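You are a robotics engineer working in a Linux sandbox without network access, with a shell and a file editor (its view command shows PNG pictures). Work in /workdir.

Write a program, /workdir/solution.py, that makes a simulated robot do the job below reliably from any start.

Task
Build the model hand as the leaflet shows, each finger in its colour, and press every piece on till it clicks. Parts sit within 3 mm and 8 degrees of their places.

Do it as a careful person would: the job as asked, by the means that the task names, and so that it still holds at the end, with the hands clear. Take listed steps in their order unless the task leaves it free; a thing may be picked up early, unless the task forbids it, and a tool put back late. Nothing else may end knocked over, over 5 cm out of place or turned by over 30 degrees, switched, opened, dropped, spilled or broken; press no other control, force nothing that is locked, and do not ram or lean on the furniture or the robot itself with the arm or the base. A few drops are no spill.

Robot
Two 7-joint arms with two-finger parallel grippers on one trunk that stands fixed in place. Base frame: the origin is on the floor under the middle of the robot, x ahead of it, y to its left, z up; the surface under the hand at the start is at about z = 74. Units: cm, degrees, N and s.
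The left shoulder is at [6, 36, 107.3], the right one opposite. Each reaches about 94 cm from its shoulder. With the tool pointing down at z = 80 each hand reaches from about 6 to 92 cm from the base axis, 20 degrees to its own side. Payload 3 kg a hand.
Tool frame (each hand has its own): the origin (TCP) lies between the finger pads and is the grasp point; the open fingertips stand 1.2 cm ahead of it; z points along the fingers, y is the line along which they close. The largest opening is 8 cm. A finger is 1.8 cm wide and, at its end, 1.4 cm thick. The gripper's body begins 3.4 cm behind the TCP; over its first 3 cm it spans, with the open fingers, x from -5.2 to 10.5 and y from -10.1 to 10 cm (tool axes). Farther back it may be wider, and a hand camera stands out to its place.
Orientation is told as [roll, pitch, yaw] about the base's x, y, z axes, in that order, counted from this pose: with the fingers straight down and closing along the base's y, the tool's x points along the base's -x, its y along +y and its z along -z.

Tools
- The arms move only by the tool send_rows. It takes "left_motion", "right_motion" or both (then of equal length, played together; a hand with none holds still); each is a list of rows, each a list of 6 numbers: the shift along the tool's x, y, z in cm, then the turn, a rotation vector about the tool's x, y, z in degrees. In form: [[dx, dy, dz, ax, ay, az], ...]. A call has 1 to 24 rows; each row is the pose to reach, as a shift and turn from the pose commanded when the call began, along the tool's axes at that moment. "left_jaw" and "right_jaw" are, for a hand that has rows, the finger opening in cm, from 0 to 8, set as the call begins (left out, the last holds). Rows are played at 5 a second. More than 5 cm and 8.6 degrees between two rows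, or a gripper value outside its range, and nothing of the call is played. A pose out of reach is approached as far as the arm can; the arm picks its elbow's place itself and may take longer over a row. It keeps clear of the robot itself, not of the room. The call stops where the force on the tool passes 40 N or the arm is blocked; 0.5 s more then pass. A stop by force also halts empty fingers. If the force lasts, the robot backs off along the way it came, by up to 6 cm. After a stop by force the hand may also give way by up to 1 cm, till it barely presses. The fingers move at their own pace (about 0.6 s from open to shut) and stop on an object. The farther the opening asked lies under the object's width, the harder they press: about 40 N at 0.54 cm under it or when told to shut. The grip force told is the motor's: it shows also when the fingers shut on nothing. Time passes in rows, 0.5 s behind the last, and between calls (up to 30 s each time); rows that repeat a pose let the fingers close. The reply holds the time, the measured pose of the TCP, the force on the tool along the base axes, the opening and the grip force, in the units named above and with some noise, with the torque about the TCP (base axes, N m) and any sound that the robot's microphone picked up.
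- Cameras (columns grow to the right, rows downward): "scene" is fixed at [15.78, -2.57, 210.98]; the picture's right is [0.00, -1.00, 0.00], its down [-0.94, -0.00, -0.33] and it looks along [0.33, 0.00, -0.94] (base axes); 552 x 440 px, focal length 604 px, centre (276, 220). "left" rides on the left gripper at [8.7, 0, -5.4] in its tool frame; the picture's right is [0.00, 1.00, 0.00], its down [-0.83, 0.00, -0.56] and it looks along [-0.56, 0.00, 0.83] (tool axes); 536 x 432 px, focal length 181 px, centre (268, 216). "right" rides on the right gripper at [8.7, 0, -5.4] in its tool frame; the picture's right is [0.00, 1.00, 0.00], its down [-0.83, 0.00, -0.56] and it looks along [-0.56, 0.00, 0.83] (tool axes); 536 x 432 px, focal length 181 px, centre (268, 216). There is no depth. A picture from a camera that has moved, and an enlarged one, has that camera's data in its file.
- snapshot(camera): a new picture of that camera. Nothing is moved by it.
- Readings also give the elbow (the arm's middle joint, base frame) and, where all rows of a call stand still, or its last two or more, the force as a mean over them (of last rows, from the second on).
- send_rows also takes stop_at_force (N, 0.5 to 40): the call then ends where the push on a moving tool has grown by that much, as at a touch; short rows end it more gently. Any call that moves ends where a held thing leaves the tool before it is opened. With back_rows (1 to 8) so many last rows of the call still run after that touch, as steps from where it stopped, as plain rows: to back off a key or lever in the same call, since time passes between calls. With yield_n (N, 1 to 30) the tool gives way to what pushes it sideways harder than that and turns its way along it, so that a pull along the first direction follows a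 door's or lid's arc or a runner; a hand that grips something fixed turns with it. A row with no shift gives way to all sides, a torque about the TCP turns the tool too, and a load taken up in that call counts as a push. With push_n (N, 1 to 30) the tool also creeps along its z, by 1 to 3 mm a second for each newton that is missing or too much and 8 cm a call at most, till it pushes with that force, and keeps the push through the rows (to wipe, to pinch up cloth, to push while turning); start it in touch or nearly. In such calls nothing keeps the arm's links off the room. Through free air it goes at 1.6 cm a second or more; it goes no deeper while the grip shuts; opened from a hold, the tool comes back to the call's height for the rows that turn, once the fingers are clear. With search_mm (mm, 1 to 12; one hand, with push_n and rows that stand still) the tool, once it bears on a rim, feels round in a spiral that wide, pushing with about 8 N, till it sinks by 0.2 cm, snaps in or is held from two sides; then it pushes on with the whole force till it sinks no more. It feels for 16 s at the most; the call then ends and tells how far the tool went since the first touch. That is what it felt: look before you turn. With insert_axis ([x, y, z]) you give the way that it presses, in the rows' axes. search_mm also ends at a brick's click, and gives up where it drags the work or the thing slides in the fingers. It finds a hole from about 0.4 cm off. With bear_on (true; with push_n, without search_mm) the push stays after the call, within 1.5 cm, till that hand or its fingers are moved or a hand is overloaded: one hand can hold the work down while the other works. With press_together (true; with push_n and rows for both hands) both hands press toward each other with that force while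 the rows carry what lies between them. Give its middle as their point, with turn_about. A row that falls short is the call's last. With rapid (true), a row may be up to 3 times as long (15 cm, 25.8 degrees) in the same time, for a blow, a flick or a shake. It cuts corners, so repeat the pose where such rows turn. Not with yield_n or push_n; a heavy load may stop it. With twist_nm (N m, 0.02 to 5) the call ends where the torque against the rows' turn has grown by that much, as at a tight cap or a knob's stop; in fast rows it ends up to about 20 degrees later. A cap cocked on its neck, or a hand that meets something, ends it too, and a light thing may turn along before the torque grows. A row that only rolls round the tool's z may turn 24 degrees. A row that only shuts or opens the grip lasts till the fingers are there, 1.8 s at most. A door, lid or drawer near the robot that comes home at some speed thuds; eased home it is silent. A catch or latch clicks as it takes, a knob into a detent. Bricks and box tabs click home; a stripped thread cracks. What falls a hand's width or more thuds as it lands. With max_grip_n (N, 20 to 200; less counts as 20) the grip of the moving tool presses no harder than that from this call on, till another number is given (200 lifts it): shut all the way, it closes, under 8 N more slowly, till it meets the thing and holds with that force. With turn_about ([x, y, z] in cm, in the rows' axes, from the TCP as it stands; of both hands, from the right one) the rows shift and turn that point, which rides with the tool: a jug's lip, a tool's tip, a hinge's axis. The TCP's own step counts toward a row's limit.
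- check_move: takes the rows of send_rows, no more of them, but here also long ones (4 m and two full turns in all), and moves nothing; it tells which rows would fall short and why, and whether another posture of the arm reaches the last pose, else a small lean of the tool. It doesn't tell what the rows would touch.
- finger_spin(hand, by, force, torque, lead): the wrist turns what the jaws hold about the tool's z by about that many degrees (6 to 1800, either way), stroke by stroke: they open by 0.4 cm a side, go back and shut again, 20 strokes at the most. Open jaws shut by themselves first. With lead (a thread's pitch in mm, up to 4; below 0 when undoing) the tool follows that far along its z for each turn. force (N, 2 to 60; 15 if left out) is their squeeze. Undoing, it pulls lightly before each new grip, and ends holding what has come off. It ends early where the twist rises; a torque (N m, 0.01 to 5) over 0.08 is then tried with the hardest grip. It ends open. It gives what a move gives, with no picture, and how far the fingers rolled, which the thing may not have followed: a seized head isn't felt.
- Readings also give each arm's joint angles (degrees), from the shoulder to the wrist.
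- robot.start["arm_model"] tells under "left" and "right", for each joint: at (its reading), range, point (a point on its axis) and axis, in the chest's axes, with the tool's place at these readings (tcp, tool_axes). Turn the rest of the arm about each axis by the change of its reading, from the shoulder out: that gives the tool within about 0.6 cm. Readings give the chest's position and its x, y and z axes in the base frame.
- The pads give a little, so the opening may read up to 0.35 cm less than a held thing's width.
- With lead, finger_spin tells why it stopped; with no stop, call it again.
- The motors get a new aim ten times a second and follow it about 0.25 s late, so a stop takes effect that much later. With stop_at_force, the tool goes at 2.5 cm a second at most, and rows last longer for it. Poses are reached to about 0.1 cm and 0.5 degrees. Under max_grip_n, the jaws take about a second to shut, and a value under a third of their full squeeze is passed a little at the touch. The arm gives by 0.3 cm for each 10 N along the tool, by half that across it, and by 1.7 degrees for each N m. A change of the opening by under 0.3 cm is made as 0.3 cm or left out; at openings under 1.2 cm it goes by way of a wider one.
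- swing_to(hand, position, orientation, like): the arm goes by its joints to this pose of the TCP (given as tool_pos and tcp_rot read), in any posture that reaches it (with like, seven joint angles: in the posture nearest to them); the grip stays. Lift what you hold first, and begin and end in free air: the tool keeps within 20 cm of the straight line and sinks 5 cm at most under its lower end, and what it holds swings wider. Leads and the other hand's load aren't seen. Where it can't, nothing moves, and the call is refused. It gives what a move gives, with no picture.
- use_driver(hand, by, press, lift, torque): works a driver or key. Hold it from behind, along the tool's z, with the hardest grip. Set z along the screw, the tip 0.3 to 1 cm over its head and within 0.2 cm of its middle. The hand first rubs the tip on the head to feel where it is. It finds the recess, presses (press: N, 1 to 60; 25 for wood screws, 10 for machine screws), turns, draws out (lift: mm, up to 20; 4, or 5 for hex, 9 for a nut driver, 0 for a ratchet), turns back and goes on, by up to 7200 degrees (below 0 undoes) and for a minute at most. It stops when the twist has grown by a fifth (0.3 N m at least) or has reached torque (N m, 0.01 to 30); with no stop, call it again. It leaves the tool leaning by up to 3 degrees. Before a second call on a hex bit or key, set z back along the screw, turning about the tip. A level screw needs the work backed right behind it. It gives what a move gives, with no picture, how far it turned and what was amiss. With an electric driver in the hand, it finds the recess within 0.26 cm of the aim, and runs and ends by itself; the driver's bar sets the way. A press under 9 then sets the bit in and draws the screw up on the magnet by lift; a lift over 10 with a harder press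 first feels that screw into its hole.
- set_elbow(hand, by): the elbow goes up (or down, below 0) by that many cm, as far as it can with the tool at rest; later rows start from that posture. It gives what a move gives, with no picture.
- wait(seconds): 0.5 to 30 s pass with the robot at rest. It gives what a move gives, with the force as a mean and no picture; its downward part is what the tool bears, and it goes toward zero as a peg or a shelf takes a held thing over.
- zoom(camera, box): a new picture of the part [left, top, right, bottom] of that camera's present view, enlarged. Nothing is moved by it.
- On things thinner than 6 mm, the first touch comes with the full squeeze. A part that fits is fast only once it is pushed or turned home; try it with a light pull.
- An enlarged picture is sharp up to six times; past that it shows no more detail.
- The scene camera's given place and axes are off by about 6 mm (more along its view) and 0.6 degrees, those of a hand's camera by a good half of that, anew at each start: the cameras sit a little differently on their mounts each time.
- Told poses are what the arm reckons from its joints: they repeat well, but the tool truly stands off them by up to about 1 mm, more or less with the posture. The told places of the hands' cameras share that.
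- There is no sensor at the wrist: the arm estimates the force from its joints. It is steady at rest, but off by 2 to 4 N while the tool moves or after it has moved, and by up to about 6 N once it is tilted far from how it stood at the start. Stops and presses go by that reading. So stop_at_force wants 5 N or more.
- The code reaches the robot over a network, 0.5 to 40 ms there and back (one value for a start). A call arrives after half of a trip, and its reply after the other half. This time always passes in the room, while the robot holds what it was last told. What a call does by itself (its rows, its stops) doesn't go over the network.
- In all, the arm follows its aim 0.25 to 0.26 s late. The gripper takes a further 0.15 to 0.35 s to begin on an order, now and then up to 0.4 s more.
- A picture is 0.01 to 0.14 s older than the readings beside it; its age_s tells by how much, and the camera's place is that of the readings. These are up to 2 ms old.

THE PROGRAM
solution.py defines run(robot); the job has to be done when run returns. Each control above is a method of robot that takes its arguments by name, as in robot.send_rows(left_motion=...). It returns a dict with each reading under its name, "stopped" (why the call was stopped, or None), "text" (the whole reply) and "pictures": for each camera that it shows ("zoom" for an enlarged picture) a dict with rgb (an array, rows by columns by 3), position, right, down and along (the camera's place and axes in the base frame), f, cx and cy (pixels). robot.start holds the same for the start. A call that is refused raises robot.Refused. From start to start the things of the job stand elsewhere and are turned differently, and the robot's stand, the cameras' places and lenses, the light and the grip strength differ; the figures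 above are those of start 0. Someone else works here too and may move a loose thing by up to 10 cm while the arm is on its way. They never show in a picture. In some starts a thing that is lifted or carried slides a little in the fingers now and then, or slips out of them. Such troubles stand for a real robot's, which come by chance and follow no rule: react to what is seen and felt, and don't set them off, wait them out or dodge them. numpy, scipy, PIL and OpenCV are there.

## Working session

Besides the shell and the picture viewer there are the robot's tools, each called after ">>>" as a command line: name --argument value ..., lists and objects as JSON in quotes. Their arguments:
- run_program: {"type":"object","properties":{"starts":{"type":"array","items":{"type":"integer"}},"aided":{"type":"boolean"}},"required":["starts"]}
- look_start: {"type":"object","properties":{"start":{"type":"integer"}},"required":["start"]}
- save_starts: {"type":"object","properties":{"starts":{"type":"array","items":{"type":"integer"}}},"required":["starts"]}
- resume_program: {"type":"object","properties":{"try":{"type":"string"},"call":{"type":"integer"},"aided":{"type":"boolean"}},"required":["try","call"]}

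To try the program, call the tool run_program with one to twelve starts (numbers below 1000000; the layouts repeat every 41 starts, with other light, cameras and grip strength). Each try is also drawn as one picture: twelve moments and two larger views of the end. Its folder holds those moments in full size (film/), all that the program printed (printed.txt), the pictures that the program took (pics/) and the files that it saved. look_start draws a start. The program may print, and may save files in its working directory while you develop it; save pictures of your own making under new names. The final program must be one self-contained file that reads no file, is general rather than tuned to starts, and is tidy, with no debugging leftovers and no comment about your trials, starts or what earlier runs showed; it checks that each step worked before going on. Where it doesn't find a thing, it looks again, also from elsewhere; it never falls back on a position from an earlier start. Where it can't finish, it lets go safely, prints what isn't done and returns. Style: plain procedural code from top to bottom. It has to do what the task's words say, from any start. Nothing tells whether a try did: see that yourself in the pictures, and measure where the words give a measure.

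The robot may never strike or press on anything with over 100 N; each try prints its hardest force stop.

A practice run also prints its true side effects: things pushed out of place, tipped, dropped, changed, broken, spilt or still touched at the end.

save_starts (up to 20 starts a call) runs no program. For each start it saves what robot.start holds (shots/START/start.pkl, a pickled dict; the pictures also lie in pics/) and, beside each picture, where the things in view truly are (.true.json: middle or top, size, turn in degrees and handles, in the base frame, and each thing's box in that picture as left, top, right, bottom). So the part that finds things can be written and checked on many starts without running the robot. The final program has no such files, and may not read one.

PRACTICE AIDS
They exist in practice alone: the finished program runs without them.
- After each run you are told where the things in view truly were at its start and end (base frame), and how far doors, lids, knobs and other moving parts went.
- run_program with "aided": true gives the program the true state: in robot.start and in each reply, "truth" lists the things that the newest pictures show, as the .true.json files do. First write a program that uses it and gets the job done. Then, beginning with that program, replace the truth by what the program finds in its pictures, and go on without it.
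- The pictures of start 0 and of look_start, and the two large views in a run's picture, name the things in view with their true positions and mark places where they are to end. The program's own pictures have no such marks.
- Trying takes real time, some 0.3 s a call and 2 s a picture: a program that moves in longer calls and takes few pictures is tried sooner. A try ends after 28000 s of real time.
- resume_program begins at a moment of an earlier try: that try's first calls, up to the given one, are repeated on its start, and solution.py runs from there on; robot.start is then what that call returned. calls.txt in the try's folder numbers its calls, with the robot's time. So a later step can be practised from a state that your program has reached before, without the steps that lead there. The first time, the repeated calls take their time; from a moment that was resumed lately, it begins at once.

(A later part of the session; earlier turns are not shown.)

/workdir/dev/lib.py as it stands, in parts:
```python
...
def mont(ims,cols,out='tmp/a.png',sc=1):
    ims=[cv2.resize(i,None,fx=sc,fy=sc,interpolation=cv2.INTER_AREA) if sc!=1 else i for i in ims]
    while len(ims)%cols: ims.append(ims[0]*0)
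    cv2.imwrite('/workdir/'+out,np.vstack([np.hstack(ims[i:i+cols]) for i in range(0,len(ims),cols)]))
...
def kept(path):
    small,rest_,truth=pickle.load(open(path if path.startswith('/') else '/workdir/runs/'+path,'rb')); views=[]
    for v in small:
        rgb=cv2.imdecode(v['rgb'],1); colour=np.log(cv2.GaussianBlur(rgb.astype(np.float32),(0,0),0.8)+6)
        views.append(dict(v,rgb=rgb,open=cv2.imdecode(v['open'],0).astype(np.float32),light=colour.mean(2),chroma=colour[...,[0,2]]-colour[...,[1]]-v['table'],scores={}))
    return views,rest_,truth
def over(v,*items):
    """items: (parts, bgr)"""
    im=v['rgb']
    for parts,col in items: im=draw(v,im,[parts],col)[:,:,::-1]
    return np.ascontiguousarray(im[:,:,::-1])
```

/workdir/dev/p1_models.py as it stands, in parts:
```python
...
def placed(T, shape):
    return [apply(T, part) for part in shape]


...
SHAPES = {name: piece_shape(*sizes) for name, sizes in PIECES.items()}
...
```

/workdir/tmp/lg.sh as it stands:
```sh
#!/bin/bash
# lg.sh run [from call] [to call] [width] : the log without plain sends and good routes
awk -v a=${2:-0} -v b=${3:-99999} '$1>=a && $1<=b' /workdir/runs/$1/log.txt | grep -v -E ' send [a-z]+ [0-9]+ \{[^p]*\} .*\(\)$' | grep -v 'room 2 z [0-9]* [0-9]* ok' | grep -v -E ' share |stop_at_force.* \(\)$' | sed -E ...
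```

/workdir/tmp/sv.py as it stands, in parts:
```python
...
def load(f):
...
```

```bash
cd /workdir; awk '$1>=502 && $1<=545' runs/044_start448/log.txt | sed -E 's/ +/ /g; s/\[ /[/g' | cut -c1-230; grep -h -o "heard: [a-z, ]*" runs/04[12]*/log.txt | sort | uniq -c
```

```text
502 t706 r937 send left 3 {} [49.82 4.04 98.05] off [0.87 0.1 ] 2.98 [9 47 24 74 17 119 -145] ()
502 t706 r937 STEP 6
502 t706 r938 plan (blue middle) 336.63 (right (176 0) 4.43)
502 t706 r938 route left roll 71 room 2 z 101 3 ok
504 t708 r940 send left 2 {} [49.82 4. 100.52] off [0.05 0. ] 2.98 [8 45 25 73 18 121 -143] ()
505 t712 r943 send left 20 {} [54.08 33.97 107.1 ] off [0.13 0.3 ] 2.98 [-5 -11 8 131 2 60 -109] ()
505 t712 r943 route right roll 94 room 2 z 97 2 ok
507 t717 r946 send right 18 {} [68.46 -42.8 84.33] off [0.05 0.16] 7.98 [7 32 -14 110 11 39 -189] ()
508 t717 r948 route right roll 0 room 2 z 83 2 ok
510 t718 r949 send right 3 {} [68.87 -37.75 81.33] off [0.03 0.2 ] 7.98 [10 36 -11 109 11 36 -185] ()
511 t718 r950 share (0.94)
511 t718 r950 share ()
511 t718 r950 inspected (blue middle) 1.00 [0.05 2.51] ((bm [68.72 -38.72 74.82] 162 90 err [0.12 -0.02 0.02] 162.00 89))
511 t718 r951 plan (blue middle) 333.16 (right (177 0) 4.43)
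512 t721 r953 send right 1 {right_jaw:4.43} [68.87 -37.77 81.34] off [0.02 0. ] 4.39 [9 36 -11 109 11 36 -185] ()
512 t721 r953 route right roll 1 room 2 z 80 3 ok
514 t722 r954 send right 2 {} [68.68 -38.79 80.41] off [0.08 0.12] 4.39 [8 37 -11 109 11 35 -187] ()
515 t722 r955 send right 2 {} [68.77 -38.77 77.81] off [0.07 0.12] 4.39 [9 40 -11 108 14 33 -188] ()
516 t724 r955 send right 1 {stop_at_force:12} [68.71 -38.8 75.35] off [0.01 0.66] 4.39 [8 43 -11 107 14 31 -188] ()
517 t726 r957 send right 1 {right_jaw:0.00} [68.71 -38.8 75.36] off [0.01 0. ] 2.92 [8 43 -11 107 14 31 -188] ()
517 t726 r957 picked (blue middle) 0.01 2.92 3.03
518 t727 r958 send right 2 {} [68.64 -38.87 78.35] off [0.1 0. ] 2.92 [9 39 -11 108 12 34 -187] ()
518 t727 r958 seat (blue middle) inf False
518 t727 r959 aside (blue middle) ([51.89 -17. 75.39] (2 0))
518 t727 r959 route right roll -174 room 2 z 80 3 ok
520 t728 r960 send right 2 {} [68.64 -38.86 80.42] off [0.04 0. ] 2.92 [9 37 -12 109 11 35 -186] ()
521 t734 r966 send right 24 {} [52.51 -17.96 80.38] off [0.09 0.52] 2.92 [67 30 -41 134 42 29 -19] ()
522 t734 r967 send right 2 {} [51.93 -17.03 80.38] off [0.04 0.21] 2.92 [70 30 -42 135 44 29 -11] ()
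523 t735 r968 send right 2 {} [51.92 -16.97 77.85] off [0.06 0.23] 2.92 [68 34 -39 133 48 28 -14] ()
524 t737 r970 send right 1 {stop_at_force:8} [51.91 -17.03 75.34] off [0.03 0.3 ] 2.92 [64 37 -34 131 52 26 -17] ()
525 t738 r971 send right 1 {right_jaw:4.22} [51.9 -17.03 75.34] off [0.01 0. ] 4.22 [64 37 -34 132 52 26 -17] ()
526 t739 r972 send right 3 {} [51.85 -17.04 80.33] off [0.05 0.1 ] 4.22 [70 30 -42 135 44 29 -11] ()
526 t739 r972 plan (blue middle) 15.38 (right (-88 -35) 3.10)
526 t739 r972 route right roll -90 room 2 z 81 2 ok
528 t744 r975 send right 18 {} [56.08 -17.36 84.74] off [0.12 0.68] 4.22 [55 27 -43 129 76 53 44] ()
529 t745 r976 send right 1 {right_jaw:8.00} [56.08 -17.36 84.74] off [0. 0.] 8.00 [55 27 -43 129 76 53 44] ()
530 t745 r977 route right roll 0 room 2 z 83 2 ok
532 t746 r978 send right 3 {} [51.01 -17.64 81.64] off [0.03 0.2 ] 8.00 [56 25 -40 136 81 50 37] ()
533 t746 r979 share (0.96)
533 t746 r979 share ()
533 t746 r979 inspected (blue middle) 1.00 [0.44 14.93] ((bm [51.88 -17.06 74.82] -12 90 err [0.08 0.04 0.02] -12.00 89))
533 t746 r979 plan (blue middle) 19.49 (left (-102 -24) 3.10)
533 t746 r980 route right roll -163 room 0 z None 1 [52 -23 -35 119 19 73 113]
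533 t746 r980 route right roll 197 room 2 z 82 2 ok
535 t752 r984 send right 24 {} [53.21 -29.86 100.39] off [0.1 0.31] 8.00 [57 -12 -52 138 0 49 -53] ()
536 t755 r986 send right 9 {} [54.03 -33.98 107.04] off [0.06 0.1 ] 8.00 [60 -20 -54 131 -18 62 -94] ()
536 t755 r986 route left roll 8 room 0.30 z 106 6 [32 30 38 55 -34 117 -45]
538 t759 r990 send left 14 {} [46.01 -13.94 92.19] off [0.1 0.34] 2.98 [35 38 28 88 -34 79 -30] (heard: pop, thud, thud)
539 t761 r991 send left 3 {} [46.06 -14.09 84.5 ] off [0.16 0.22] 2.98 [36 45 26 88 -36 73 -27] ()
540 t762 r992 send left 1 {left_jaw:8.00} [46.07 -14.09 84.5 ] off [0.01 0. ] 8.00 [36 45 26 88 -36 73 -27] ()
541 t762 r993 route left roll 0 room 2 z 83 2 ok
543 t764 r994 send left 3 {} [48.87 -14.61 81.62] off [0.07 0.53] 8.00 [37 51 24 82 -38 72 -29] ()
544 t764 r995 share (0.97)
544 t764 r995 share ()
544 t764 r995 inspected (blue middle) 1.00 [0.13 1.53] ((bm [51.77 -17. 74.82] -12 90 err [-0.03 0.1 0.02] -12.00 89))
544 t764 r996 plan (blue middle) 19.17 (left (-102 -24) 3.10)
545 t766 r997 send left 1 {left_jaw:3.10} [48.87 -14.61 81.64] off [0.02 0. ] 3.09 [37 51 24 82 -38 72 -29] ()
545 t766 r997 route left roll 1 room 2 z 81 3 ok
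    185 heard: snap
    115 heard: snap stopped in row 
     15 heard: snap stops so far
      9 heard: thud stopped in row 
      1 heard: thud stops so far
```

```bash
cd /workdir; sed -n 30,200p tmp/fake.py; cat dev/lib.py; ls shots | tr '\n' ' '; ls scenes | head -5
```

```text
    done=(['stand','palm',*PIECES,'last check'])[min(STOP,17)-len(steps)-1]
    if W.ev: OUT.append(short(done)+':'+','.join(W.ev))
    W.ev=[]
def stop_here(job):
    if VERB: print(' < '.join(f'{f.name}:{f.lineno}' for f in traceback.extract_tb(sys.exc_info()[2])[::-1]))
    W.troubles+=1
    if W.troubles==1: pickle.dump({k:v for k,v in job.items() if k!='robot'},open(f'/workdir/tmp/trouble{W.L}.pkl','wb'))
    if W.troubles>3: raise SystemExit
class World:
    class Refused(Exception): pass
    def __init__(s,L):
        sc=pickle.load(open(f'/workdir/scenes/{L}.pkl','rb')); s.L=L; s.edges=sc['edges']; s.things=dict(sc['things']); s.ev=[]; s.troubles=0; s.rows=0; s.worst={}
        rng=np.random.default_rng(SEED*100+L)
        for n,t in sc['truth'].items():
            if n in PIECES:
                T=true_piece(t); s.things[n]=raised(T,max(0,TABLE-lowest(T,SHAPES[n])))
            if n=='palm' and abs(wrap(heading(s.things[n][:3,0])-t['yaw']))>90: s.things[n]=s.things[n]@shift(-1.7)@turn(z=180)@shift(1.7)
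        if SEED:
            for n in s.things:
                if n in PIECES or n=='palm':
                    c=middle(n,s.things[n]); s.things[n]=shift(*c)@shift(*rng.normal(0,0.12,2))@turn(z=rng.normal(0,1.5))@shift(*-c)@s.things[n]
        st=sc['start']; s.arm={h:{'side':SIDE[h],'shoulder':np.add(st['chest position'],(6,36*SIDE[h],0))} for h in SIDE}
        s.q={h:np.array(st[h+'_joint angles']) for h in SIDE}; s.gap={h:8.0 for h in SIDE}; s.held={h:None for h in SIDE}
        s.start=dict(s.reply(),**{'chest position':st['chest position']})
        s.start['pictures']={}
        for h in SIDE:
            C=s.tool(h)@MOUNT; s.start['pictures'][h]={'position':C[:3,3],'right':C[:3,0],'down':C[:3,1],'along':C[:3,2]}
    def tool(s,h): return forward(s.arm[h],s.q[h])[0]
    def reply(s,text='',stopped=None):
        r={'text':text,'stopped':stopped}
        for h in SIDE:
            T=s.tool(h); r.update({h+'_tool_pos':T[:3,3],h+'_tcp_rot':Rotation.from_matrix((T@DOWN)[:3,:3]).as_euler('xyz',degrees=True),h+'_joint angles':s.q[h],h+'_finger_gap':s.gap[h]})
        return r
    def poses(s,h,rows): T=s.tool(h); return [T@shift(*r[:3])@turn(*r[3:]) for r in rows]
    def check_move(s,**kw): return {'text':'every row is in reach'}
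    def hit(s,h,qs,tag,touch=False):
        o=OTHER[h]; held=s.held[h]; gone=[x[0] for x in s.held.values() if x]
        names=[n for n in s.things if n not in gone]
        clouds=[apply(s.things[n],CLOUDS[n]) for n in names]; cloud=np.vstack(clouds)
        fing=solids(finger_shape(s.gap[h])); load=held and solids(placed(held[1],SHAPES[held[0]]))
        oc=gripper_cloud(s.tool(o)); ol=limbs_at(s.arm[o],s.q[o])
        for q in qs:
            T=forward(s.arm[h],q)[0]; limbs=limbs_at(s.arm[h],q)
            vals={'body':clearance(cloud,T,BODY,1),'limb':min(cdist(cloud[::3],limbs).min(),limbs[:,2].min()-TABLE,s.edges['left']-limbs[:,1].max()-1)-6,'table':lowest(T,GRIPPER_BODY+finger_shape(s.gap[h]))-TABLE+0.5*touch,
                  'arms':min(cdist(limbs,ol).min()-13,cdist(limbs,oc).min()-6.5,clearance(oc,T,BODY+fing,1))}
            if not touch and s.gap[h]>0:
                vals['finger']=clearance(cloud[cloud[:,2]>lowest(T,finger_shape(0))-0.02],T,fing,1)+0.15
                if held: vals['load']=clearance(cloud,T,load,1)+0.3
            for k,v in vals.items():
                if v<0 and not any(e.startswith('HIT '+k) for e in s.ev):
                    near=names[int(np.argmin([clearance(c,T,BODY if k=='body' else fing if k=='finger' else load,5) for c in clouds]))] if k in('body','finger','load') else ''
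                    s.ev.append('HIT %s %.1f %s %s'%(k,v,near and short(near),tag)); log(s.ev[-1],h,T[:3,3],describe(T),q.round(),s.q[o].round(),s.tool(o)[:3,3],describe(s.tool(o)),cdist(limbs,ol).min(),np.unravel_index(cdist(limbs,ol).argmin(),(18,18)),cdist(limbs,oc).min(),clearance(oc,T,BODY+fing,1))
    def send_rows(s,stop_at_force=None,push_n=None,insert_axis=None,**kw):
        h='left' if 'left_motion' in kw else 'right'; rows=np.array([[0]*6]+kw[h+'_motion']); assert len(rows)<=25
        poses=s.poses(h,rows[1:]); text=''; T0=s.tool(h)
        for a,b in zip([T0]+poses,poses):
            d,an=apart(a,b)
            if d>5 or an>8.6: raise s.Refused('row too long %.1f %.1f'%(d,an))
        if h+'_jaw' in kw:
            g=kw[h+'_jaw']
            if g==0:
                s.gap[h]=0
                for n,P in s.things.items():
                    loc=apply(np.linalg.inv(T0)@P,CLOUDS[n]); m=(abs(loc[:,0])<0.9)&(abs(loc[:,1])<3.5)&(abs(loc[:,2]-0.2)<1)
                    if m.sum()>3 and (n in PIECES or n in('palm','stand')) and n==W.last[1]:
                        G=np.linalg.inv(T0)@P; s.gap[h]=np.ptp(loc[m,1])-0.1
                        if n in PIECES and abs(G[1,2])<0.7:
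                            c=middle(n,G); G=shift(c[0],0,c[2])@turning(G[:3,2],G[:3,2]*(1,0,1))@shift(*-c)@G; s.gap[h]=1.85*PIECES[n][0]
                        elif n in PIECES:
                            c=middle(n,G); G=shift(c[0],0,c[2])@turning(G[:3,2],G[:3,2]*(0,1,0))@shift(*-c)@G
                        elif n=='palm' and abs(G[1,1])>0.7:
                            G=turning(G[:3,1],(0,np.sign(G[1,1]),0))@G; G[1,3]=0; s.gap[h]=2.38
                        s.held[h]=(n,G); break
            else:
                if s.held[h] and s.held[h][0] in PIECES:
                    n=s.held[h][0]; P=s.things[n]
                    if 0.1<abs(P[2,2]) and P[2,2]<0.9:
                        c=middle(n,P); s.things[n]=shift(*c[:2],TABLE+PIECES[n][0])@turning(P[:3,2],P[:3,2]*(1,1,0))@shift(*-c)@P
                s.gap[h]=g; s.held[h]=None
        held=s.held[h]
        if stop_at_force and held:
            n,G=held; seat=places(s.things['stand'])[n]
            if n!='stand' and np.linalg.norm((poses[-1]@G-seat)[:2,3])<0.2 and stop_at_force==12: poses=[raised(poses[-1],(seat-poses[-1]@G)[2,3])]; text='snap'
            else: poses[-1]=raised(poses[-1],max(0,TABLE-lowest(poses[-1]@G,SHAPES[n])))
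        elif stop_at_force==7: poses[-1]=raised(poses[-1],0.6)
        qs=track(s.arm[h],s.q[h],poses); s.rows+=len(poses)+3
        fr=[f.name for f in traceback.extract_stack()[-7:-2]]
        if len(poses)>1 or apart(T0,poses[0])[0]>0.01 or h+'_jaw' in kw and kw[h+'_jaw']: s.hit(h,qs,'/'.join(fr[-3:]),touch=bool(push_n or stop_at_force and (held or stop_at_force==7)))
        if qs: s.q[h]=qs[-1]
        if held: s.things[held[0]]=s.tool(h)@held[1]
        if push_n==10 and len(W.job['built'])==0: s.things['palm']=shift(*(s.tool(h)-T0)[:2,3])@s.things['palm']
        return s.reply(text)
    def swing_to(s,hand,position,orientation,like):
        s.hit(hand,np.linspace(s.q[hand],like,16),'swing'); s.q[hand]=np.array(like)
        if s.held[hand]: s.things[s.held[hand][0]]=s.tool(hand)@s.held[hand][1]
        return s.reply()
def survey(job):
    stations=STATIONS[job['surveys']%len(STATIONS)]; job['surveys']+=1
    for hand,side in SIDE.items():
        rest(job,OTHER[hand])
        for x,y,slant in stations: travel(job,hand,camera_at((x,side*y,112),180,slant)); jaws(job,hand,8)
    job['edges']=W.edges; job['things']=dict(W.things); note_stand(job,W.things['stand'])
def look(job,hand,*a): return {'eye':apply(job[hand]['tool'],MOUNT[:3,3])}
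def true_leans(job): return ''
_leans=finger_leans
def finger_leans(job):
    global fit
    old=fit; fit=lambda T,*a:(1,T)
    try: found=_leans(job)
    finally: fit=old
    job['checks']=job.get('checks',0)+1
    return {c:v+(0.15,0.15)*np.array(job['checks']==1) for c,v in found.items()}
def inspect(job,name,hand,T):
    close_views(job,hand,T,middle(name,job['things'][name]),6 if name in PIECES else 11); job['things'][name]=W.things[name]
def sight_peg(job,*a): note_stand(job,W.things['stand']); return 1
def measure_grip(job,hand,*a): job[hand]['grip']=W.held[hand][1]
_print=print
if __name__=='__main__':
  for L in map(int,sys.argv[1:]):
    W=World(L); OUT.clear(); t0=time.time()
    import io,contextlib
    try:
        with contextlib.redirect_stdout(sys.stdout if VERB else io.StringIO()): run(W)
    except SystemExit: OUT.append('GAVE UP')
    except Exception: OUT.append('CRASH '+traceback.format_exc()[-600:])
    print(L,'built',len(W.job['built']),'%.0fs'%(time.time()-t0),'|',' | '.join(OUT+W.ev),flush=True)
import glob,pickle,sys,time,json,os
def log(*a): LOG.append(a)
LOG=[]
src=''.join(open(f).read() for f in sorted(glob.glob(os.environ.get('SRC','/workdir/dev')+'/p[0-9]_*.py')))
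exec(compile(src,'sol','exec'),globals())
np.set_printoptions(precision=2,suppress=True,linewidth=170)
def rd_pose(S_,h):
    T=np.eye(4); T[:3,:3]=Rotation.from_euler('xyz',S_[h+'_tcp_rot'],degrees=True).as_matrix(); T=T@DOWN; T[:3,3]=S_[h+'_tool_pos']; return T
def tname(n):
    w=n.split(); return {'wrist':'stand','printed':'palm'}.get(w[0]) or (w[0],'knuckle' if w[1]=='knuckle' else 'tip' if w[2]=='tip' else 'middle')
def true_piece(t):
    n=tname(t['name']); L=PIECES[n][1]+(PEG if PIECES[n][2] else 0)
    return shift(*t['centre'])@turn(z=t['yaw']-90)@turn(y=t['tilt'])@shift(z=-L/2)
def draw(view,rgb,items,col=(255,0,255)):
    im=np.ascontiguousarray(rgb[:,:,::-1]).copy()
    for parts in items:
        P,_=outline(view,parts,600)
        if len(P):
            for u in project(view,P)[0]:
                if abs(u).max()<2000: cv2.circle(im,(int(round(u[0])),int(round(u[1]))),0,col,-1)
    return im
def mont(ims,cols,out='tmp/a.png',sc=1):
    ims=[cv2.resize(i,None,fx=sc,fy=sc,interpolation=cv2.INTER_AREA) if sc!=1 else i for i in ims]
    while len(ims)%cols: ims.append(ims[0]*0)
    cv2.imwrite('/workdir/'+out,np.vstack([np.hstack(ims[i:i+cols]) for i in range(0,len(ims),cols)]))
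def survey_views(s):
    D=pickle.load(open(f'/workdir/runs/014_start{s}/survey.pkl','rb')); cams={}; views=[]
    for h,S_,ps in D['views']:
        if h not in cams:
            v=make_view(ps[0],8,{'mount':MOUNT,'table':np.zeros(2,np.float32)})
            cams[h]={'mount':true_mount(v),'table':np.median(v['chroma'][140:250,130:400].reshape(-1,2),0)}
        for p in ps:
            v=make_view(p,8,cams[h]); v['rgb']=p['rgb']; views.append(v)
    return D,cams,views
def rectify(v,T,xr,yr,s):
    X,Y=np.meshgrid(np.arange(xr[0]*s,xr[1]*s)/s,np.arange(yr[1]*s,yr[0]*s,-1)/s)
    im=sample(np.ascontiguousarray(v['rgb'][:,:,::-1]),project(v,apply(T,np.dstack([X,Y,0*X])))[0])
    for x in range(int(np.ceil(xr[0])),int(xr[1])+1):
        for y in range(int(np.ceil(yr[0])),int(yr[1])+1):
            cv2.circle(im,(int((x-xr[0])*s),int((yr[1]-y)*s)),1 if x%5==0 and y%5==0 else 0,(255,255,0),-1)
    return im
def report(things,truth):
    """errors against the truth list"""
    out=[];worst=0
    for n,t in truth.items():
        k=tname(n)
        if k not in things: out.append(f'MISSING {k}'); continue
        T=things[k]
        if k=='stand': e=T[:2,3]-t['centre'][:2]; out.append('stand %s %.1f'%(e,wrap(heading(T[:,0])-t['yaw'])))
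        elif k=='palm': e=apply(T,(-1.7,0,4.75))-t['centre']; out.append('palm %s yaw %.1f tilt %.1f/%d'%(e,wrap(heading(T[:,0])-t['yaw']),np.degrees(np.arccos(T[2,2])),t['tilt']))
        else:
            L=PIECES[k][1]+(PEG if PIECES[k][2] else 0); e=apply(T,(0,0,L/2))-t['centre']; a=np.degrees(np.arccos(np.clip(T[:3,2]@true_piece(t)[:3,2],-1,1)))
            if np.linalg.norm(e)>0.55 or a>10: out.append('%s %s %s a%.0f t%d/%d'%(*k,e,a,np.degrees(np.arccos(T[2,2])),t['tilt']))
    return ' | '.join(out)

def offline_job(s):
    th,edges=pickle.load(open(f'/workdir/tmp/things{s}.pkl','rb')); S_=pickle.load(open(f'/workdir/shots/{s}/start.pkl','rb'))

    job={'things':th,'edges':edges,'built':[],'failed':[]}
    for h in SIDE: job[h]={'side':SIDE[h],'shoulder':np.array(S_['chest position'])+(6,36*SIDE[h],0),'tool':tool_pose((42,34*SIDE[h],115),0),'load':None,'grip':None,'gap':1.7}
    return job
def short(n): return n if isinstance(n,str) else n[0][0]+n[1][0]
def describe(T):
    """yaw, pitch of a tool pose"""
    yaw=heading(T[:3,1])-90; f=apply(turn(z=yaw),(1,0,0)); return int(round(wrap(yaw))),int(round(np.degrees(np.arctan2(T[:3,2]@f,-T[2,2]))))
def kept(path):
    small,rest_,truth=pickle.load(open(path if path.startswith('/') else '/workdir/runs/'+path,'rb')); views=[]
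    for v in small:
        rgb=cv2.imdecode(v['rgb'],1); colour=np.log(cv2.GaussianBlur(rgb.astype(np.float32),(0,0),0.8)+6)
        views.append(dict(v,rgb=rgb,open=cv2.imdecode(v['open'],0).astype(np.float32),light=colour.mean(2),chroma=colour[...,[0,2]]-colour[...,[1]]-v['table'],scores={}))
    return views,rest_,truth
def over(v,*items):
    """items: (parts, bgr)"""
    im=v['rgb']
    for parts,col in items: im=draw(v,im,[parts],col)[:,:,::-1]
    return np.ascontiguousarray(im[:,:,::-1])
0 1 10 11 12 13 14 15 16 17 18 19 2 20 21 22 23 24 25 26 27 28 29 3 30 31 32 33 34 35 36 37 38 39 4 40 41 42 5 6 7 8 9 0.pkl
1.pkl
10.pkl
11.pkl
12.pkl
```

```bash
cd /workdir; bash tmp/lg.sh 044_start431 45 260 330 | grep -v -E " send | route " | cut -c1-330 | head -60
```

```text
50 t65 r94 STEP 16
50 t65 r95 plan palm inf None
58 t77 r105 inspected palm 0.87 [0.23 0.48] ((palm [88.45 -16.4 75.2 ] -19 90 err [0.15 -0. -0.4 ] -19.00 88))
58 t77 r105 plan palm inf None
58 t77 r106 drag ([90.31 -16.68 77.89] [87.31 -13.68 77.89] (-167 -30) 4)
65 t86 r114 plan palm 281.08 (right (6 20) 3.09)
73 t96 r123 inspected palm 0.78 [0.38 5.06] ((palm [85.53 -13.67 75.2 ] -14 90 err [0.13 -0.07 -0.4 ] -14.00 88))
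73 t96 r123 plan palm 309.49 (right (11 0) 3.06)
78 t102 r128 picked palm 2.66 3.09 2.36
79 t103 r129 TROUBLE palm the fingers met something on the way down
79 t103 r129 pick:1571 < fetch:1621 < add_part:1827 < do_step:1887
104 t122 r162 s (0.70 0.09)
104 t122 r163 palm (0.70 0.00)
104 t122 r167 surveyed {near:27.00 left:63.50 right:-57.25} ((leaflet [87.5 14. 77.8] 0 0) (long board [68.63 23.59 77.8 ] 90 0) (short board [66.93 -22.45 77.8 ] 85 0) (rack [79.21 -18. 77.8 ] 96 0) (palm [85.91 -13.58 75.2 ] -14 90 err [0.31 -0.08 -0.4 ] -14.00 88) (rt [80.17 6.9 74.97] 221 90 err [0.17 -0. 0.07] -139.00 90) (
104 t122 r167 plan palm inf None
104 t122 r168 swing right 1.50 (9 10 ([34 11 -29 135 10 35 -175] [5 10 0 135 0 35 -169] [5 10 0 135 0 35 -182] [1 10 4 135 -1 35 -181]))
106 t135 r175 swung [5 10 0 135 0 35 -169] [5 10 0 135 0 35 -168] [0.1 0.36]
107 t136 r175 swung [5 10 0 135 0 35 -182] [3 10 2 135 -1 35 -181] [0.08 0.22]
108 t137 r176 swung [1 10 4 135 -1 35 -181] [3 10 2 135 -1 35 -181] [0.09 0.22]
113 t141 r182 inspected palm 0.88 [0.22 0.46] ((palm [85.66 -13.53 75.2 ] -14 90 err [0.06 -0.03 -0.4 ] -14.00 88))
113 t141 r182 plan palm inf None
113 t141 r183 drag ([87.55 -13.72 77.89] [87.55 -16.72 77.89] (175 -30) 4)
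120 t151 r192 plan palm inf None
127 t155 r197 inspected palm 0.87 [0.02 0.64] ((palm [85.77 -16.36 75.2 ] -15 90 err [0.07 0.04 -0.4 ] -14.00 88))
127 t155 r197 plan palm inf None
127 t155 r198 drag ([87.65 -16.57 77.89] [87.65 -19.57 77.89] (173 -30) 4)
134 t165 r207 plan palm inf None
141 t170 r212 inspected palm 0.87 [0.21 3.91] ((palm [85.85 -18.93 75.2 ] -19 90 err [0.05 -0.03 -0.4 ] -18.00 88))
141 t170 r213 plan palm inf None
141 t170 r214 drag ([87.72 -19.26 77.89] [87.72 -31.26 77.89] (172 -30) 13)
148 t182 r225 plan palm 224.06 (right (6 0) 3.76)
156 t191 r236 inspected palm 0.79 [0.42 4.18] ((palm [85.93 -30.84 75.2 ] -23 90 err [0.13 -0.14 -0.4 ] -22.00 88))
156 t191 r236 plan palm 222.85 (right (2 0) 3.76)
161 t197 r240 picked palm 2.64 3.76 2.36
162 t198 r242 TROUBLE palm the fingers met something on the way down
162 t198 r242 pick:1571 < fetch:1621 < add_part:1827 < do_step:1887
187 t218 r279 s (0.63 0.11)
187 t218 r280 palm (0.00 0.79)
187 t218 r286 surveyed {near:27.00 left:63.50 right:-57.25} ((leaflet [87.5 14.5 77.8] 0 0) (long board [68.59 23.48 77.8 ] 90 0) (short board [66.88 -22.36 77.8 ] 85 0) (rack [78.65 -34.22 77.8 ] 90 0) (palm [86.08 -30.96 75.2 ] -22 90 err [0.18 -0.26 -0.4 ] -22.00 88) (rt [80.15 6.86 74.97] 220 90 err [0.15 -0.04 0.07] -139.00
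187 t218 r286 plan palm inf None
187 t218 r287 swing right 1.50 (11 10 ([37 12 -32 135 11 36 -169] [5 10 0 135 0 35 -162] [5 10 0 135 0 35 -182] [-2 10 7 135 -2 35 -180]))
189 t234 r298 swung [5 10 0 135 0 35 -162] [4 10 1 135 0 35 -162] [0.08 0.28]
190 t235 r299 swung [5 10 0 135 0 35 -182] [2 10 3 135 0 35 -182] [0.12 0.22]
191 t236 r300 swung [-2 10 7 135 -2 35 -180] [-2 10 7 135 -2 35 -181] [0.15 0.2 ]
196 t240 r305 inspected palm 0.88 [0.19 0.99] ((palm [85.97 -30.71 75.2 ] -23 90 err [0.07 -0.01 -0.4 ] -22.00 88))
196 t240 r306 plan palm inf None
196 t240 r306 drag ([87.82 -31.12 77.89] [87.82 -28.12 77.89] (-177 -30) 4)
203 t249 r315 plan palm 211.99 (right (-178 -20) 3.79)
210 t253 r321 inspected palm 0.91 [0.29 0.12] ((palm [86.1 -28.08 75.2 ] -23 90 err [-0. -0.08 0. ] -23.00 90))
210 t253 r321 plan palm 216.09 (right (-178 -20) 3.79)
216 t260 r326 picked palm 0.03 2.18 2.39
218 t263 r332 handover 40 ([62.45 -5.79 98.75] ([35.74 17.42 0. ] -31.25) ([-52.18 48.31 0. ] -26.11))
230 t287 r362 taken 2.37
235 t296 r376 seat palm 76.51 (-180 20)
239 t303 r389 sight 0.88 [0.01 0.01 -0.08] [0. 0.01 -0.02] ((stand [39. 0.04 77.72] 0 0 err [0. 0.04 -0.08] 0.00 0))
244 t308 r398 sight 0.85 [0.03 -0.03 -0.03] [0. -0. -0.] ((stand [39.03 0.01 77.76] 0 0 err [0.03 0.01 -0.04] 0.00 0))
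244 t308 r398 grip palm 0.73 1 [-0.06 -0. -0.46] [0. 3.94 -0.02] ((palm [37.04 0.09 89.28] 0 4 err [0.04 -0.01 -0.22] 0.00 4))
246 t312 r405 lowered 0 0 [0.01 -0.05 -0.03]
247 t314 r409 pressed palm (-180 24) [0. -0.02 -0.16] True
249 t317 r412 STEP 15
```

>>> save_starts --starts '[436]'

```text
shots/436: start.pkl, pics/000_scene.true.json, pics/000_right.true.json, pics/000_left.true.json
```

```bash
cd /workdir; cat tmp/sg.py; python tmp/sg.py 044_start431 58 73 141
```

```text
exec(open('/workdir/dev/lib.py').read())
run=sys.argv[1]; ims=[]
for k in sys.argv[2:]:
    for kind in ('stand','grip'):
        f=f'/workdir/runs/{run}/k{int(k):03d}_{kind}.pkl'
        if not os.path.exists(f): continue
        (v,),r,tr=kept(f); v['rgb']=(v['rgb']*(0.6+0.4*v['open'][...,None])).astype(np.uint8)
        if kind=='grip': n,g0,g1=r; ims.append(over(v,(placed(g0,SHAPES[n]),(0,255,0)),(placed(g1,SHAPES[n]),(255,0,255))))
        else: s0,s1,sh=r; ims.append(over(v,*[(placed(s1,ps),(255,0,255)) for ps in sh.values()]))
mont(ims,min(3,len(ims)))Traceback (most recent call last):
  File "/workdir/tmp/sg.py", line 10, in <module>
    mont(ims,min(3,len(ims)))
    ~~~~^^^^^^^^^^^^^^^^^^^^^
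  File "<string>", line 24, in mont
ZeroDivisionError: integer modulo by zero
```

```bash
cd /workdir; cat > tmp/t.py <<'E'
exec(open('/workdir/dev/lib.py').read())
for s in (26,436):
    S=pickle.load(open(f'/workdir/shots/{s}/start.pkl','rb'))
    print(s,{k:S[k] for k in S if 'joint' in k or 'tool_pos' in k or 'rot' in k or 'chest p' in k})
for s in list(range(43)):
    S=pickle.load(open(f'/workdir/shots/{s}/start.pkl','rb'))
    print(s,np.round(S['left_tool_pos']),np.round(S['left_joint angles']),np.round(S['right_tool_pos']),np.round(S['right_joint angles']),np.round(S['chest position'],1))
ims=[]
for k in (58,73,141):
    vs,(n,th),tr=kept(f'044_start431/k{k:03d}_inspect.pkl')
    for v in vs: ims.append(over(v,(placed(th['palm'],SHAPES['palm']),(255,0,255)),(placed(th['rack'],SHAPES['rack']),(0,255,0))))
mont(ims[::2]+ims[1::2],3)
E
python tmp/t.py
```

```text
26 {'left_tool_pos': [44.74, 33.64, 103.19], 'left_tcp_rot': [0.0, 0.1, 0.0], 'left_joint angles': [2.5, -25.3, 1.0, 150.7, 0.5, 54.7, 3.1], 'right_tool_pos': [63.51, -12.03, 99.96], 'right_tcp_rot': [0.0, 0.0, 0.0], 'right_joint angles': [17.8, 16.8, 5.2, 107.1, -1.8, 56.1, 23.8], 'chest position': [-0.01, 0.0, 107.29]}
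436 {'left_tool_pos': [49.81, 45.95, 108.42], 'left_tcp_rot': [0.0, 0.0, 0.0], 'left_joint angles': [-11.1, -17.5, -1.6, 135.6, -0.5, 62.0, -12.3], 'right_tool_pos': [48.01, -6.48, 100.94], 'right_tcp_rot': [0.0, 0.0, 0.0], 'right_joint angles': [29.9, -1.6, 5.2, 130.1, 0.1, 51.5, 35.0], 'chest position': [-0.01, -0.0, 107.3]}
0 [ 60.  20. 105.] [ 12.   4.   5. 117.  -0.  60.  17.] [ 58. -24.  99.] [  8.   3.   5. 127.  -0.  50.  14.] [  0.    0.  107.3]
1 [ 52.  26. 109.] [  6. -14.   6. 132.   2.  62.  11.] [ 41.  -6. 107.] [ 31. -15.   9. 135.   3.  60.  39.] [  0.   -0.  107.3]
2 [ 62.  28. 100.] [  6.   8.   3. 121.  -0.  52.   9.] [ 53. -17. 107.] [ 16.  -6.   6. 126.   1.  60.  21.] [ -0.   -0.  107.3]
3 [ 64.  28. 104.] [  7.   8.   2. 112.  -0.  59.   9.] [ 49. -25. 104.] [  6. -15.   8. 140.   2.  55.  12.] [  0.   -0.  107.3]
4 [ 49.  20. 101.] [ 14. -11.   7. 141.   2.  50.  20.] [ 52. -18. 103.] [ 16.  -6.   5. 132.   1.  54.  21.] [  0.    0.  107.3]
5 [ 59.  17. 107.] [ 13.   3.   7. 115.  -0.  61.  21.] [ 62. -33. 108.] [  5.   2.  -2. 115.   0.  63.   3.] [ -0.    0.  107.3]
6 [55. 34. 99.] [  1.  -4.   1. 136.   0.  48.   2.] [ 49. -18. 106.] [ 15. -13.   7. 134.   2.  59.  21.] [  0.   -0.  107.3]
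7 [ 46.  24. 103.] [  8. -20.   8. 146.   4.  54.  14.] [ 62. -29. 106.] [  5.   3.   2. 116.  -0.  61.   7.] [  0.   -0.  107.3]
8 [ 56.  35. 106.] [  2.  -7.  -1. 129.  -0.  59.   1.] [ 52. -17. 109.] [ 16.  -9.   6. 126.   1.  62.  21.] [  0.    0.  107.3]
9 [ 65.  22. 101.] [  8.  14.   5. 110.  -1.  56.  14.] [ 62. -30. 102.] [  5.   6.   2. 119.  -0.  55.   6.] [ -0.   -0.  107.3]
10 [ 52.  33. 100.] [ -0.  -9.   3. 140.   1.  49.   3.] [ 55. -12. 102.] [ 21.   3.   5. 122.  -0.  54.  26.] [  0.    0.  107.3]
11 [ 54.  17. 107.] [ 18.  -6.   5. 125.   1.  61.  22.] [ 54. -28. 100.] [  4.  -5.   4. 135.   0.  49.   8.] [  0.    0.  107.3]
12 [ 48.  29. 105.] [  4. -20.   6. 142.   2.  57.   8.] [ 54. -16. 102.] [ 17.  -1.   5. 128.   0.  53.  22.] [  0.   -0.  107.3]
13 [ 57.  28. 101.] [  6.  -1.   2. 130.   0.  51.   8.] [ 52. -16. 104.] [ 18.  -6.   5. 130.   1.  55.  23.] [ -0.    0.  107.3]
14 [ 51.  18. 108.] [ 15. -12.   6. 130.   1.  62.  20.] [ 51. -31. 109.] [  1. -17.   4. 134.   2.  63.   5.] [ -0.   -0.  107.3]
15 [ 47.  33. 107.] [ -2. -23.   5. 142.   2.  61.   2.] [ 59. -16. 105.] [ 16.   5.   5. 115.  -1.  60.  21.] [ -0.    0.  107.3]
16 [ 49.  17. 109.] [ 15. -15.   8. 132.   2.  62.  22.] [ 51. -19. 106.] [ 15. -11.   5. 133.   1.  58.  19.] [ -0.   -0.  107.3]
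17 [ 52.  26. 106.] [  7. -13.   5. 134.   1.  59.  11.] [ 60. -25.  99.] [  7.   6.   5. 124.  -1.  50.  12.] [ -0.   -0.  107.3]
18 [ 61.  20. 105.] [ 11.   4.   5. 116.  -0.  60.  16.] [ 46. -27. 100.] [  7. -19.   6. 150.   3.  49.  11.] [  0.    0.  107.3]
19 [54. 24. 99.] [  7.  -2.   8. 134.   0.  48.  14.] [ 65. -22. 108.] [  9.   9.   5. 106.  -1.  65.  14.] [  0.   -0.  107.3]
20 [ 53.  25. 110.] [  7. -13.   5. 129.   1.  64.  12.] [ 51. -16. 101.] [ 19.  -4.   5. 134.   0.  51.  24.] [  0.   -0.  107.3]
21 [ 55.  22. 101.] [ 11.  -2.   5. 130.   0.  52.  16.] [ 56. -17. 101.] [ 17.   1.   4. 126.  -0.  53.  21.] [  0.    0.  107.3]
22 [ 49.  20. 101.] [ 14. -10.   6. 140.   1.  50.  19.] [ 51. -23. 103.] [ 10. -10.   5. 137.   1.  53.  15.] [ -0.   -0.  107.3]
23 [ 55.  24. 103.] [  7.  -4.   7. 129.   1.  55.  14.] [ 53. -26. 100.] [  7.  -5.   5. 136.   1.  49.  12.] [  0.   -0.  107.3]
24 [ 54.  36. 102.] [ -1.  -8.   0. 137.   0.  52.  -0.] [ 48.  -8. 105.] [ 28.  -6.   5. 129.   1.  57.  33.] [ -0.   -0.  107.3]
25 [ 47.  21. 105.] [ 12. -18.   8. 141.   3.  57.  18.] [ 52. -24. 105.] [  9. -11.   5. 134.   1.  57.  14.] [ -0.    0.  107.3]
26 [ 45.  34. 103.] [  2. -25.   1. 151.   0.  55.   3.] [ 64. -12. 100.] [ 18.  17.   5. 107.  -2.  56.  24.] [ -0.    0.  107.3]
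27 [ 63.  23. 100.] [  8.  10.   5. 116.  -1.  54.  14.] [ 61. -25. 104.] [  6.   3.   5. 119.  -0.  58.  11.] [  0.    0.  107.3]
28 [ 50.  19. 109.] [ 14. -13.   6. 131.   2.  62.  19.] [ 53. -15. 108.] [ 18.  -6.   6. 125.   1.  62.  23.] [  0.   -0.  107.3]
29 [ 49.  17. 103.] [ 17. -12.   7. 137.   2.  54.  23.] [ 60. -19. 108.] [ 13.   3.   5. 113.  -0.  64.  18.] [ -0.    0.  107.3]
30 [ 45.  32. 102.] [  0. -23.   5. 151.   2.  52.   4.] [ 48. -17. 105.] [ 16. -13.   8. 136.   2.  56.  22.] [ -0.   -0.  107.3]
31 [ 58.  38. 106.] [ -2.  -4.  -0. 126.   0.  59.  -3.] [ 58. -19. 106.] [ 14.   1.   4. 119.  -0.  60.  18.] [  0.    0.  107.3]
32 [ 64.  17. 107.] [ 13.  12.   5. 104.  -1.  65.  19.] [ 49. -20. 104.] [ 14. -12.   6. 137.   2.  55.  19.] [ -0.   -0.  107.3]
33 [ 47.  25. 109.] [  6. -22.   8. 139.   4.  63.  12.] [ 66. -18. 108.] [12. 14.  4. 99. -1. 68. 17.] [  0.    0.  107.3]
34 [ 65.  23. 109.] [  7.  10.   6. 103.  -1.  67.  13.] [ 59. -28. 101.] [  4.   1.   4. 126.  -0.  53.   8.] [  0.   -0.  107.3]
35 [ 50.  30. 100.] [  3. -12.   5. 144.   1.  49.   7.] [ 60. -12. 108.] [ 19.   7.   5. 110.  -1.  64.  24.] [ -0.   -0.  107.3]
36 [ 57.  24. 101.] [  8.  -1.   5. 128.   0.  52.  13.] [ 63. -27. 102.] [  5.   7.   4. 116.  -1.  56.   9.] [ -0.   -0.  107.3]
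37 [ 53.  26. 104.] [  7. -10.   6. 134.   1.  56.  12.] [ 59. -24. 108.] [  8.  -1.   5. 118.   0.  62.  13.] [ -0.   -0.  107.3]
38 [ 59.  28. 109.] [  6.  -2.   3. 118.   0.  64.   9.] [ 54. -22. 102.] [ 12.  -4.   5. 132.   0.  52.  16.] [  0.    0.  107.3]
39 [ 50.  10. 104.] [ 25.  -4.   5. 128.   0.  56.  30.] [ 45. -28. 109.] [  6. -26.   5. 143.   2.  63.   9.] [  0.    0.  107.3]
40 [ 63.  19. 106.] [ 11.   9.   6. 109.  -1.  63.  17.] [ 58. -20. 100.] [ 12.   5.   5. 124.  -0.  51.  18.] [  0.   -0.  107.3]
41 [ 49.  17. 105.] [ 18. -11.   6. 134.   1.  57.  23.] [ 59. -31. 108.] [  4.  -4.   2. 121.   0.  63.   6.] [  0.   -0.  107.3]
42 [ 47.  32. 102.] [  1. -19.   5. 147.   2.  51.   4.] [ 63. -18. 101.] [ 13.  12.   4. 113.  -1.  55.  18.] [  0.    0.  107.3]
```

View /workdir/tmp/a.png

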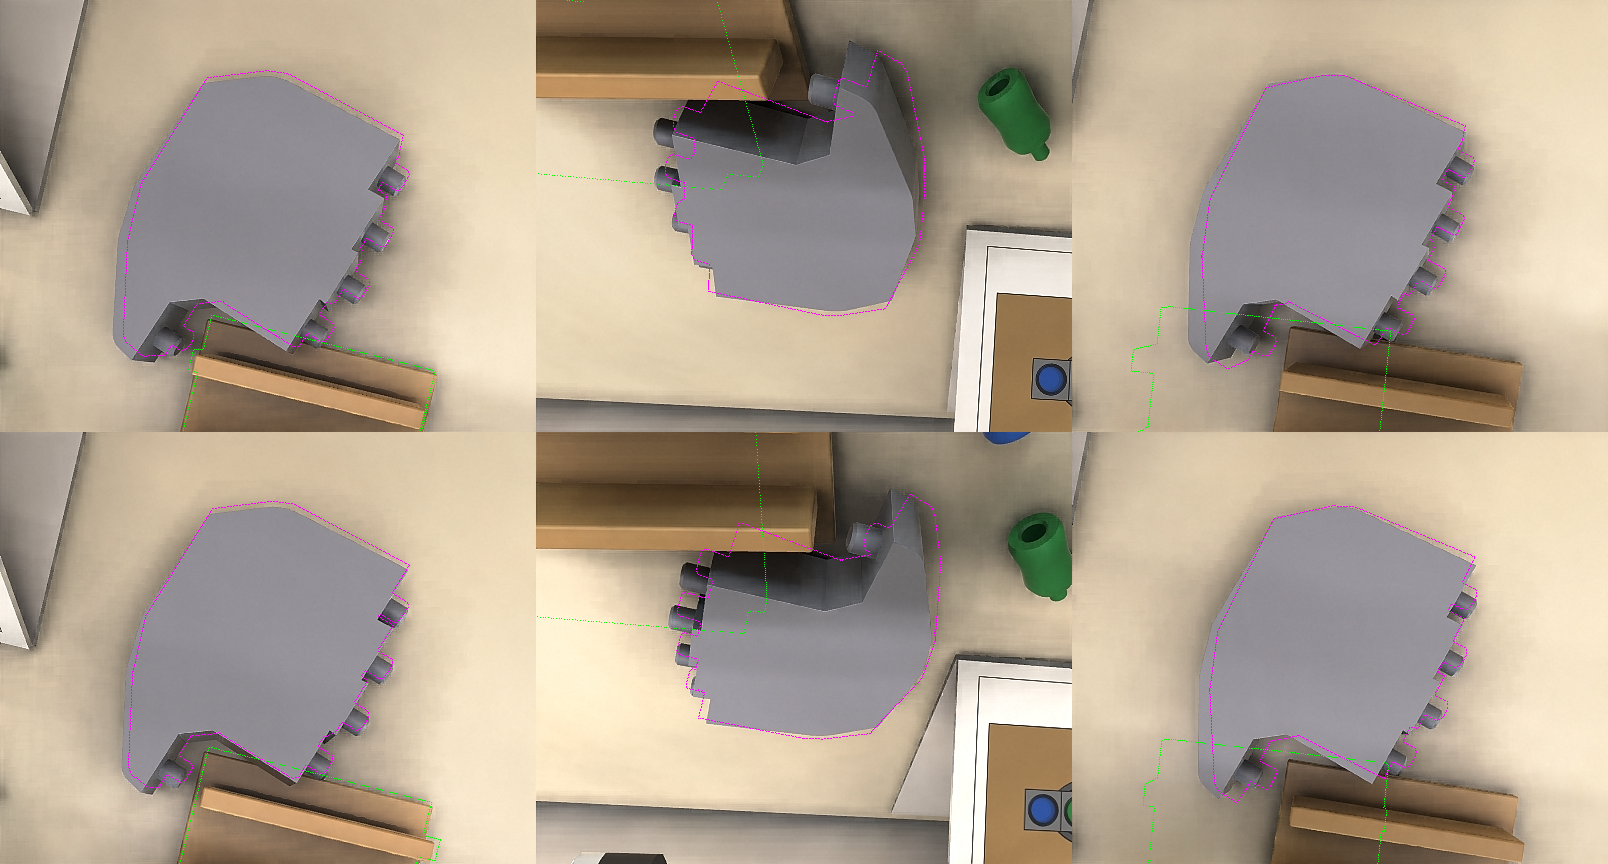

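```bash
cd /workdir; cat runs/04[124]*/log.txt | awk '$4=="route" && $11!="None"{r=$9; b=(r>=2)?"2":(r>=1.5)?"1.5":(r>=1)?"1":(r>=0.5)?"0.5":"0"; c[b]++} $4=="swing"{r=$6; b=(r>=1.5)?"1.5":(r>=1)?"1":(r>=0.5)?"0.5":"0"; s[b]++} END{for(k in c)print "route",k,c[k]; for(k in s)print "swing",k,s[k]}' | sort; for f in runs/04[124]*/log.txt; do awk -v f=$f '$4=="route" && $11!="None" && $9<1.0 || $4=="swing" && $6<1{print substr(f,6,13), prev; print "      ", $0} $4=="plan"||$4=="seat"||$4=="aside"||$4=="sight"||$4=="STEP"||$4=="TROUBLE"{prev=substr($0,1,70)}' $f; done | sed -E 's/ +/ /g' | cut -c1-140 | head -80
```

```text
route 0 6
route 0.5 14
route 1 40
route 1.5 47
route 2 3280
swing 0 3
swing 0.5 4
swing 1 2
swing 1.5 119
041_start127/ 489 t699 r923 plan (blue middle) 16.72 (right (81 -35) 3.10)
 489 t699 r924 route left roll 70 room 0.80 z 106 12 [ 39 -14 -35 131 -9 60 -101]
041_start127/ 512 t727 r950 sight 0.77 [-0. 0.01 -0.07] [-0. -0.01 -0.03] ((sta
 513 t729 r952 route left roll 27 room 0.30 z 106 4 [ 53 -12 -42 149 33 35 -99]
041_start127/ 565 t801 r1037 seat (orange tip) 63.79 (-144 -70)
 565 t801 r1037 route left roll -125 room 0.60 z 91 7 [-47 7 62 145 -21 12 14]
041_start133/ 603 t854 r1104 plan (orange tip) 215.10 (right (99 -35) 3.06)
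 606 t863 r1111 swing right 0.02 (5 3 ([ 21 -10 -16 130 -3 60 -102] [ 5 -10 0 130 0 60 -105] [ 5 -10 0 130 0 60 -32] [ 54 41 3 80 -25 87 -34
041_start147/ 793 t1107 r1431 plan (blue tip) 18.64 (right (88 -24) 2.95)
 796 t1116 r1437 route right roll -22 room 0.80 z 106 6 [ 44 30 23 49 -23 122 -33]
041_start147/ 803 t1123 r1444 plan (blue tip) 18.46 (right (87 -24) 2.96)
 804 t1124 r1446 route right roll 0 room 0.70 z 78 5 [ 50 45 11 44 -20 113 -32]
041_start154/ 194 t299 r463 seat (red knuckle) 49.24 (-156 -70)
 194 t299 r463 route left roll -69 room 0.40 z 89 2 [-42 -45 120 137 -41 48 -40]
041_start160/ 484 t648 r835 plan (yellow middle) 13.82 (left (-81 -35) 3.18)
 487 t652 r841 swing left 0.70 (5 1 ([ 21 -10 -16 130 -3 60 -102] [ 5 -10 0 130 0 60 -104] [ 5 -10 0 130 0 60 -23] [ 54 51 -1 73 -15 88 -23]
042_start288/ 332 t453 r574 plan (blue knuckle) 16.10 (left (-83 -35) 3.25)
 337 t464 r585 swing left 0.94 (5 2 ([ -41 -14 44 130 11 61 -125] [ 5 -10 0 130 0 60 -117] [ 5 -10 0 130 0 60 -20] [ 59 44 -2 81 -13 88 -21]
042_start288/ 346 t477 r599 plan (blue knuckle) 9.65 (right (-68 -45) 3.26)
 346 t477 r599 route left roll -27 room 0.40 z 88 15 [ 59 50 -3 28 -17 133 -35]
042_start288/ 515 t714 r924 plan (blue middle) 15.50 (left (-83 -35) 3.10)
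 518 t718 r929 swing left 0.61 (5 3 ([ -6 -10 11 130 2 60 -111] [ 5 -10 0 130 0 60 -110] [ 5 -10 0 130 0 60 -20] [ 59 40 -2 81 -13 92 -21]))
042_start288/ 528 t731 r940 plan (blue middle) 9.52 (right (-70 -45) 3.10)
 528 t731 r941 swing left 0.04 (3 5 ([ 56 45 -1 77 -15 89 -22] [ 5 -10 0 130 0 60 -21] [ 5 -10 0 130 0 60 -107] [ 7 -10 -2 130 0 60 -107]))
042_start289/ 574 t764 r980 seat (orange tip) 52.58 (174 -70)
 574 t764 r981 route left roll -74 room 0.20 z 96 5 [-44 -69 96 135 -43 -3 -60]
042_start295/ 573 t779 r1004 plan (orange tip) 38.55 (right (56 -45) 3.06)
 577 t788 r1011 swing right 0.44 (10 1 ([ 22 -10 -16 130 -3 60 -110] [ 5 -10 0 130 0 60 -112] [ 5 -10 0 130 0 60 4] [ 58 52 3 72 1 101 4]))
042_start298/ 207 t295 r372 plan (yellow knuckle) 216.22 (left (-132 -45) 3.26)
 209 t297 r374 route left roll 19 room 0.50 z 95 10 [-65 -66 119 96 14 63 -75]
042_start298/ 657 t878 r1195 plan (blue tip) 54.40 (right (101 -45) 2.96)
 660 t884 r1201 swing right 0.87 (10 7 ([ -29 -12 33 130 7 60 -120] [ 5 -10 0 130 0 60 -115] [ 5 -10 0 130 0 60 -26] [ 62 15 -5 110 -25 86 -
042_start299/ 608 t803 r1049 seat (blue middle) 41.62 (180 45)
 608 t803 r1049 route left roll -43 room 0.60 z 92 19 [ 5 42 50 49 2 129 -120]
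042_start303/ 293 t407 r540 seat (green knuckle) 58.73 (-18 -70)
 293 t407 r540 route right roll -59 room 0.90 z 80 4 ()
042_start303/ 538 t728 r1031 plan (yellow tip) 44.27 (right (157 -24) 3.06)
 538 t728 r1031 route left roll 34 room 0.70 z 101 11 [ 39 -14 -35 131 -9 60 -101]
042_start306/ 
 2 t4 r4 route left roll -180 room 0.70 z 107 4 [ 37 -18 -19 151 -32 26 -137]
042_start306/ 
 8 t11 r17 route left roll 0 room 0.90 z 103 10 [ 34 16 -23 119 -7 13 -160]
042_start306/ 574 t840 r1163 plan (yellow tip) 13.93 (right (64 -24) 3.06)
 574 t840 r1163 route left roll 34 room 0.30 z 101 8 [ 39 -14 -35 131 -9 60 -101]
042_start307/ 635 t887 r1180 plan (green tip) 31.81 (right (-80 -35) 3.06)
 635 t887 r1180 route left roll -4 room 0.60 z 102 11 [ 40 -14 -36 131 -9 60 -100]
042_start307/ 659 t925 r1223 sight 0.43 [-0.06 0.08 -0.24] [-0.01 -0.02 -0.01] ((st
 659 t925 r1223 route left roll 10 room 0.90 z 106 6 [ 42 -25 -35 153 18 49 -103]
044_start439/ 
 2 t4 r3 route left roll -180 room 0.90 z 101 5 [ 38 -18 -21 151 -33 26 -136]
044_start439/ 297 t426 r540 plan (green knuckle) 25.12 (left (-102 -24) 3.33)
 298 t428 r541 route left roll 0 room 0.60 z 80 3 [ 53 42 11 43 -24 113 -46]
044_start448/ 533 t746 r979 plan (blue middle) 19.49 (left (-102 -24) 3.10)
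 536 t755 r986 route left roll 8 room 0.30 z 106 6 [ 32 30 38 55 -34 117 -45]
```

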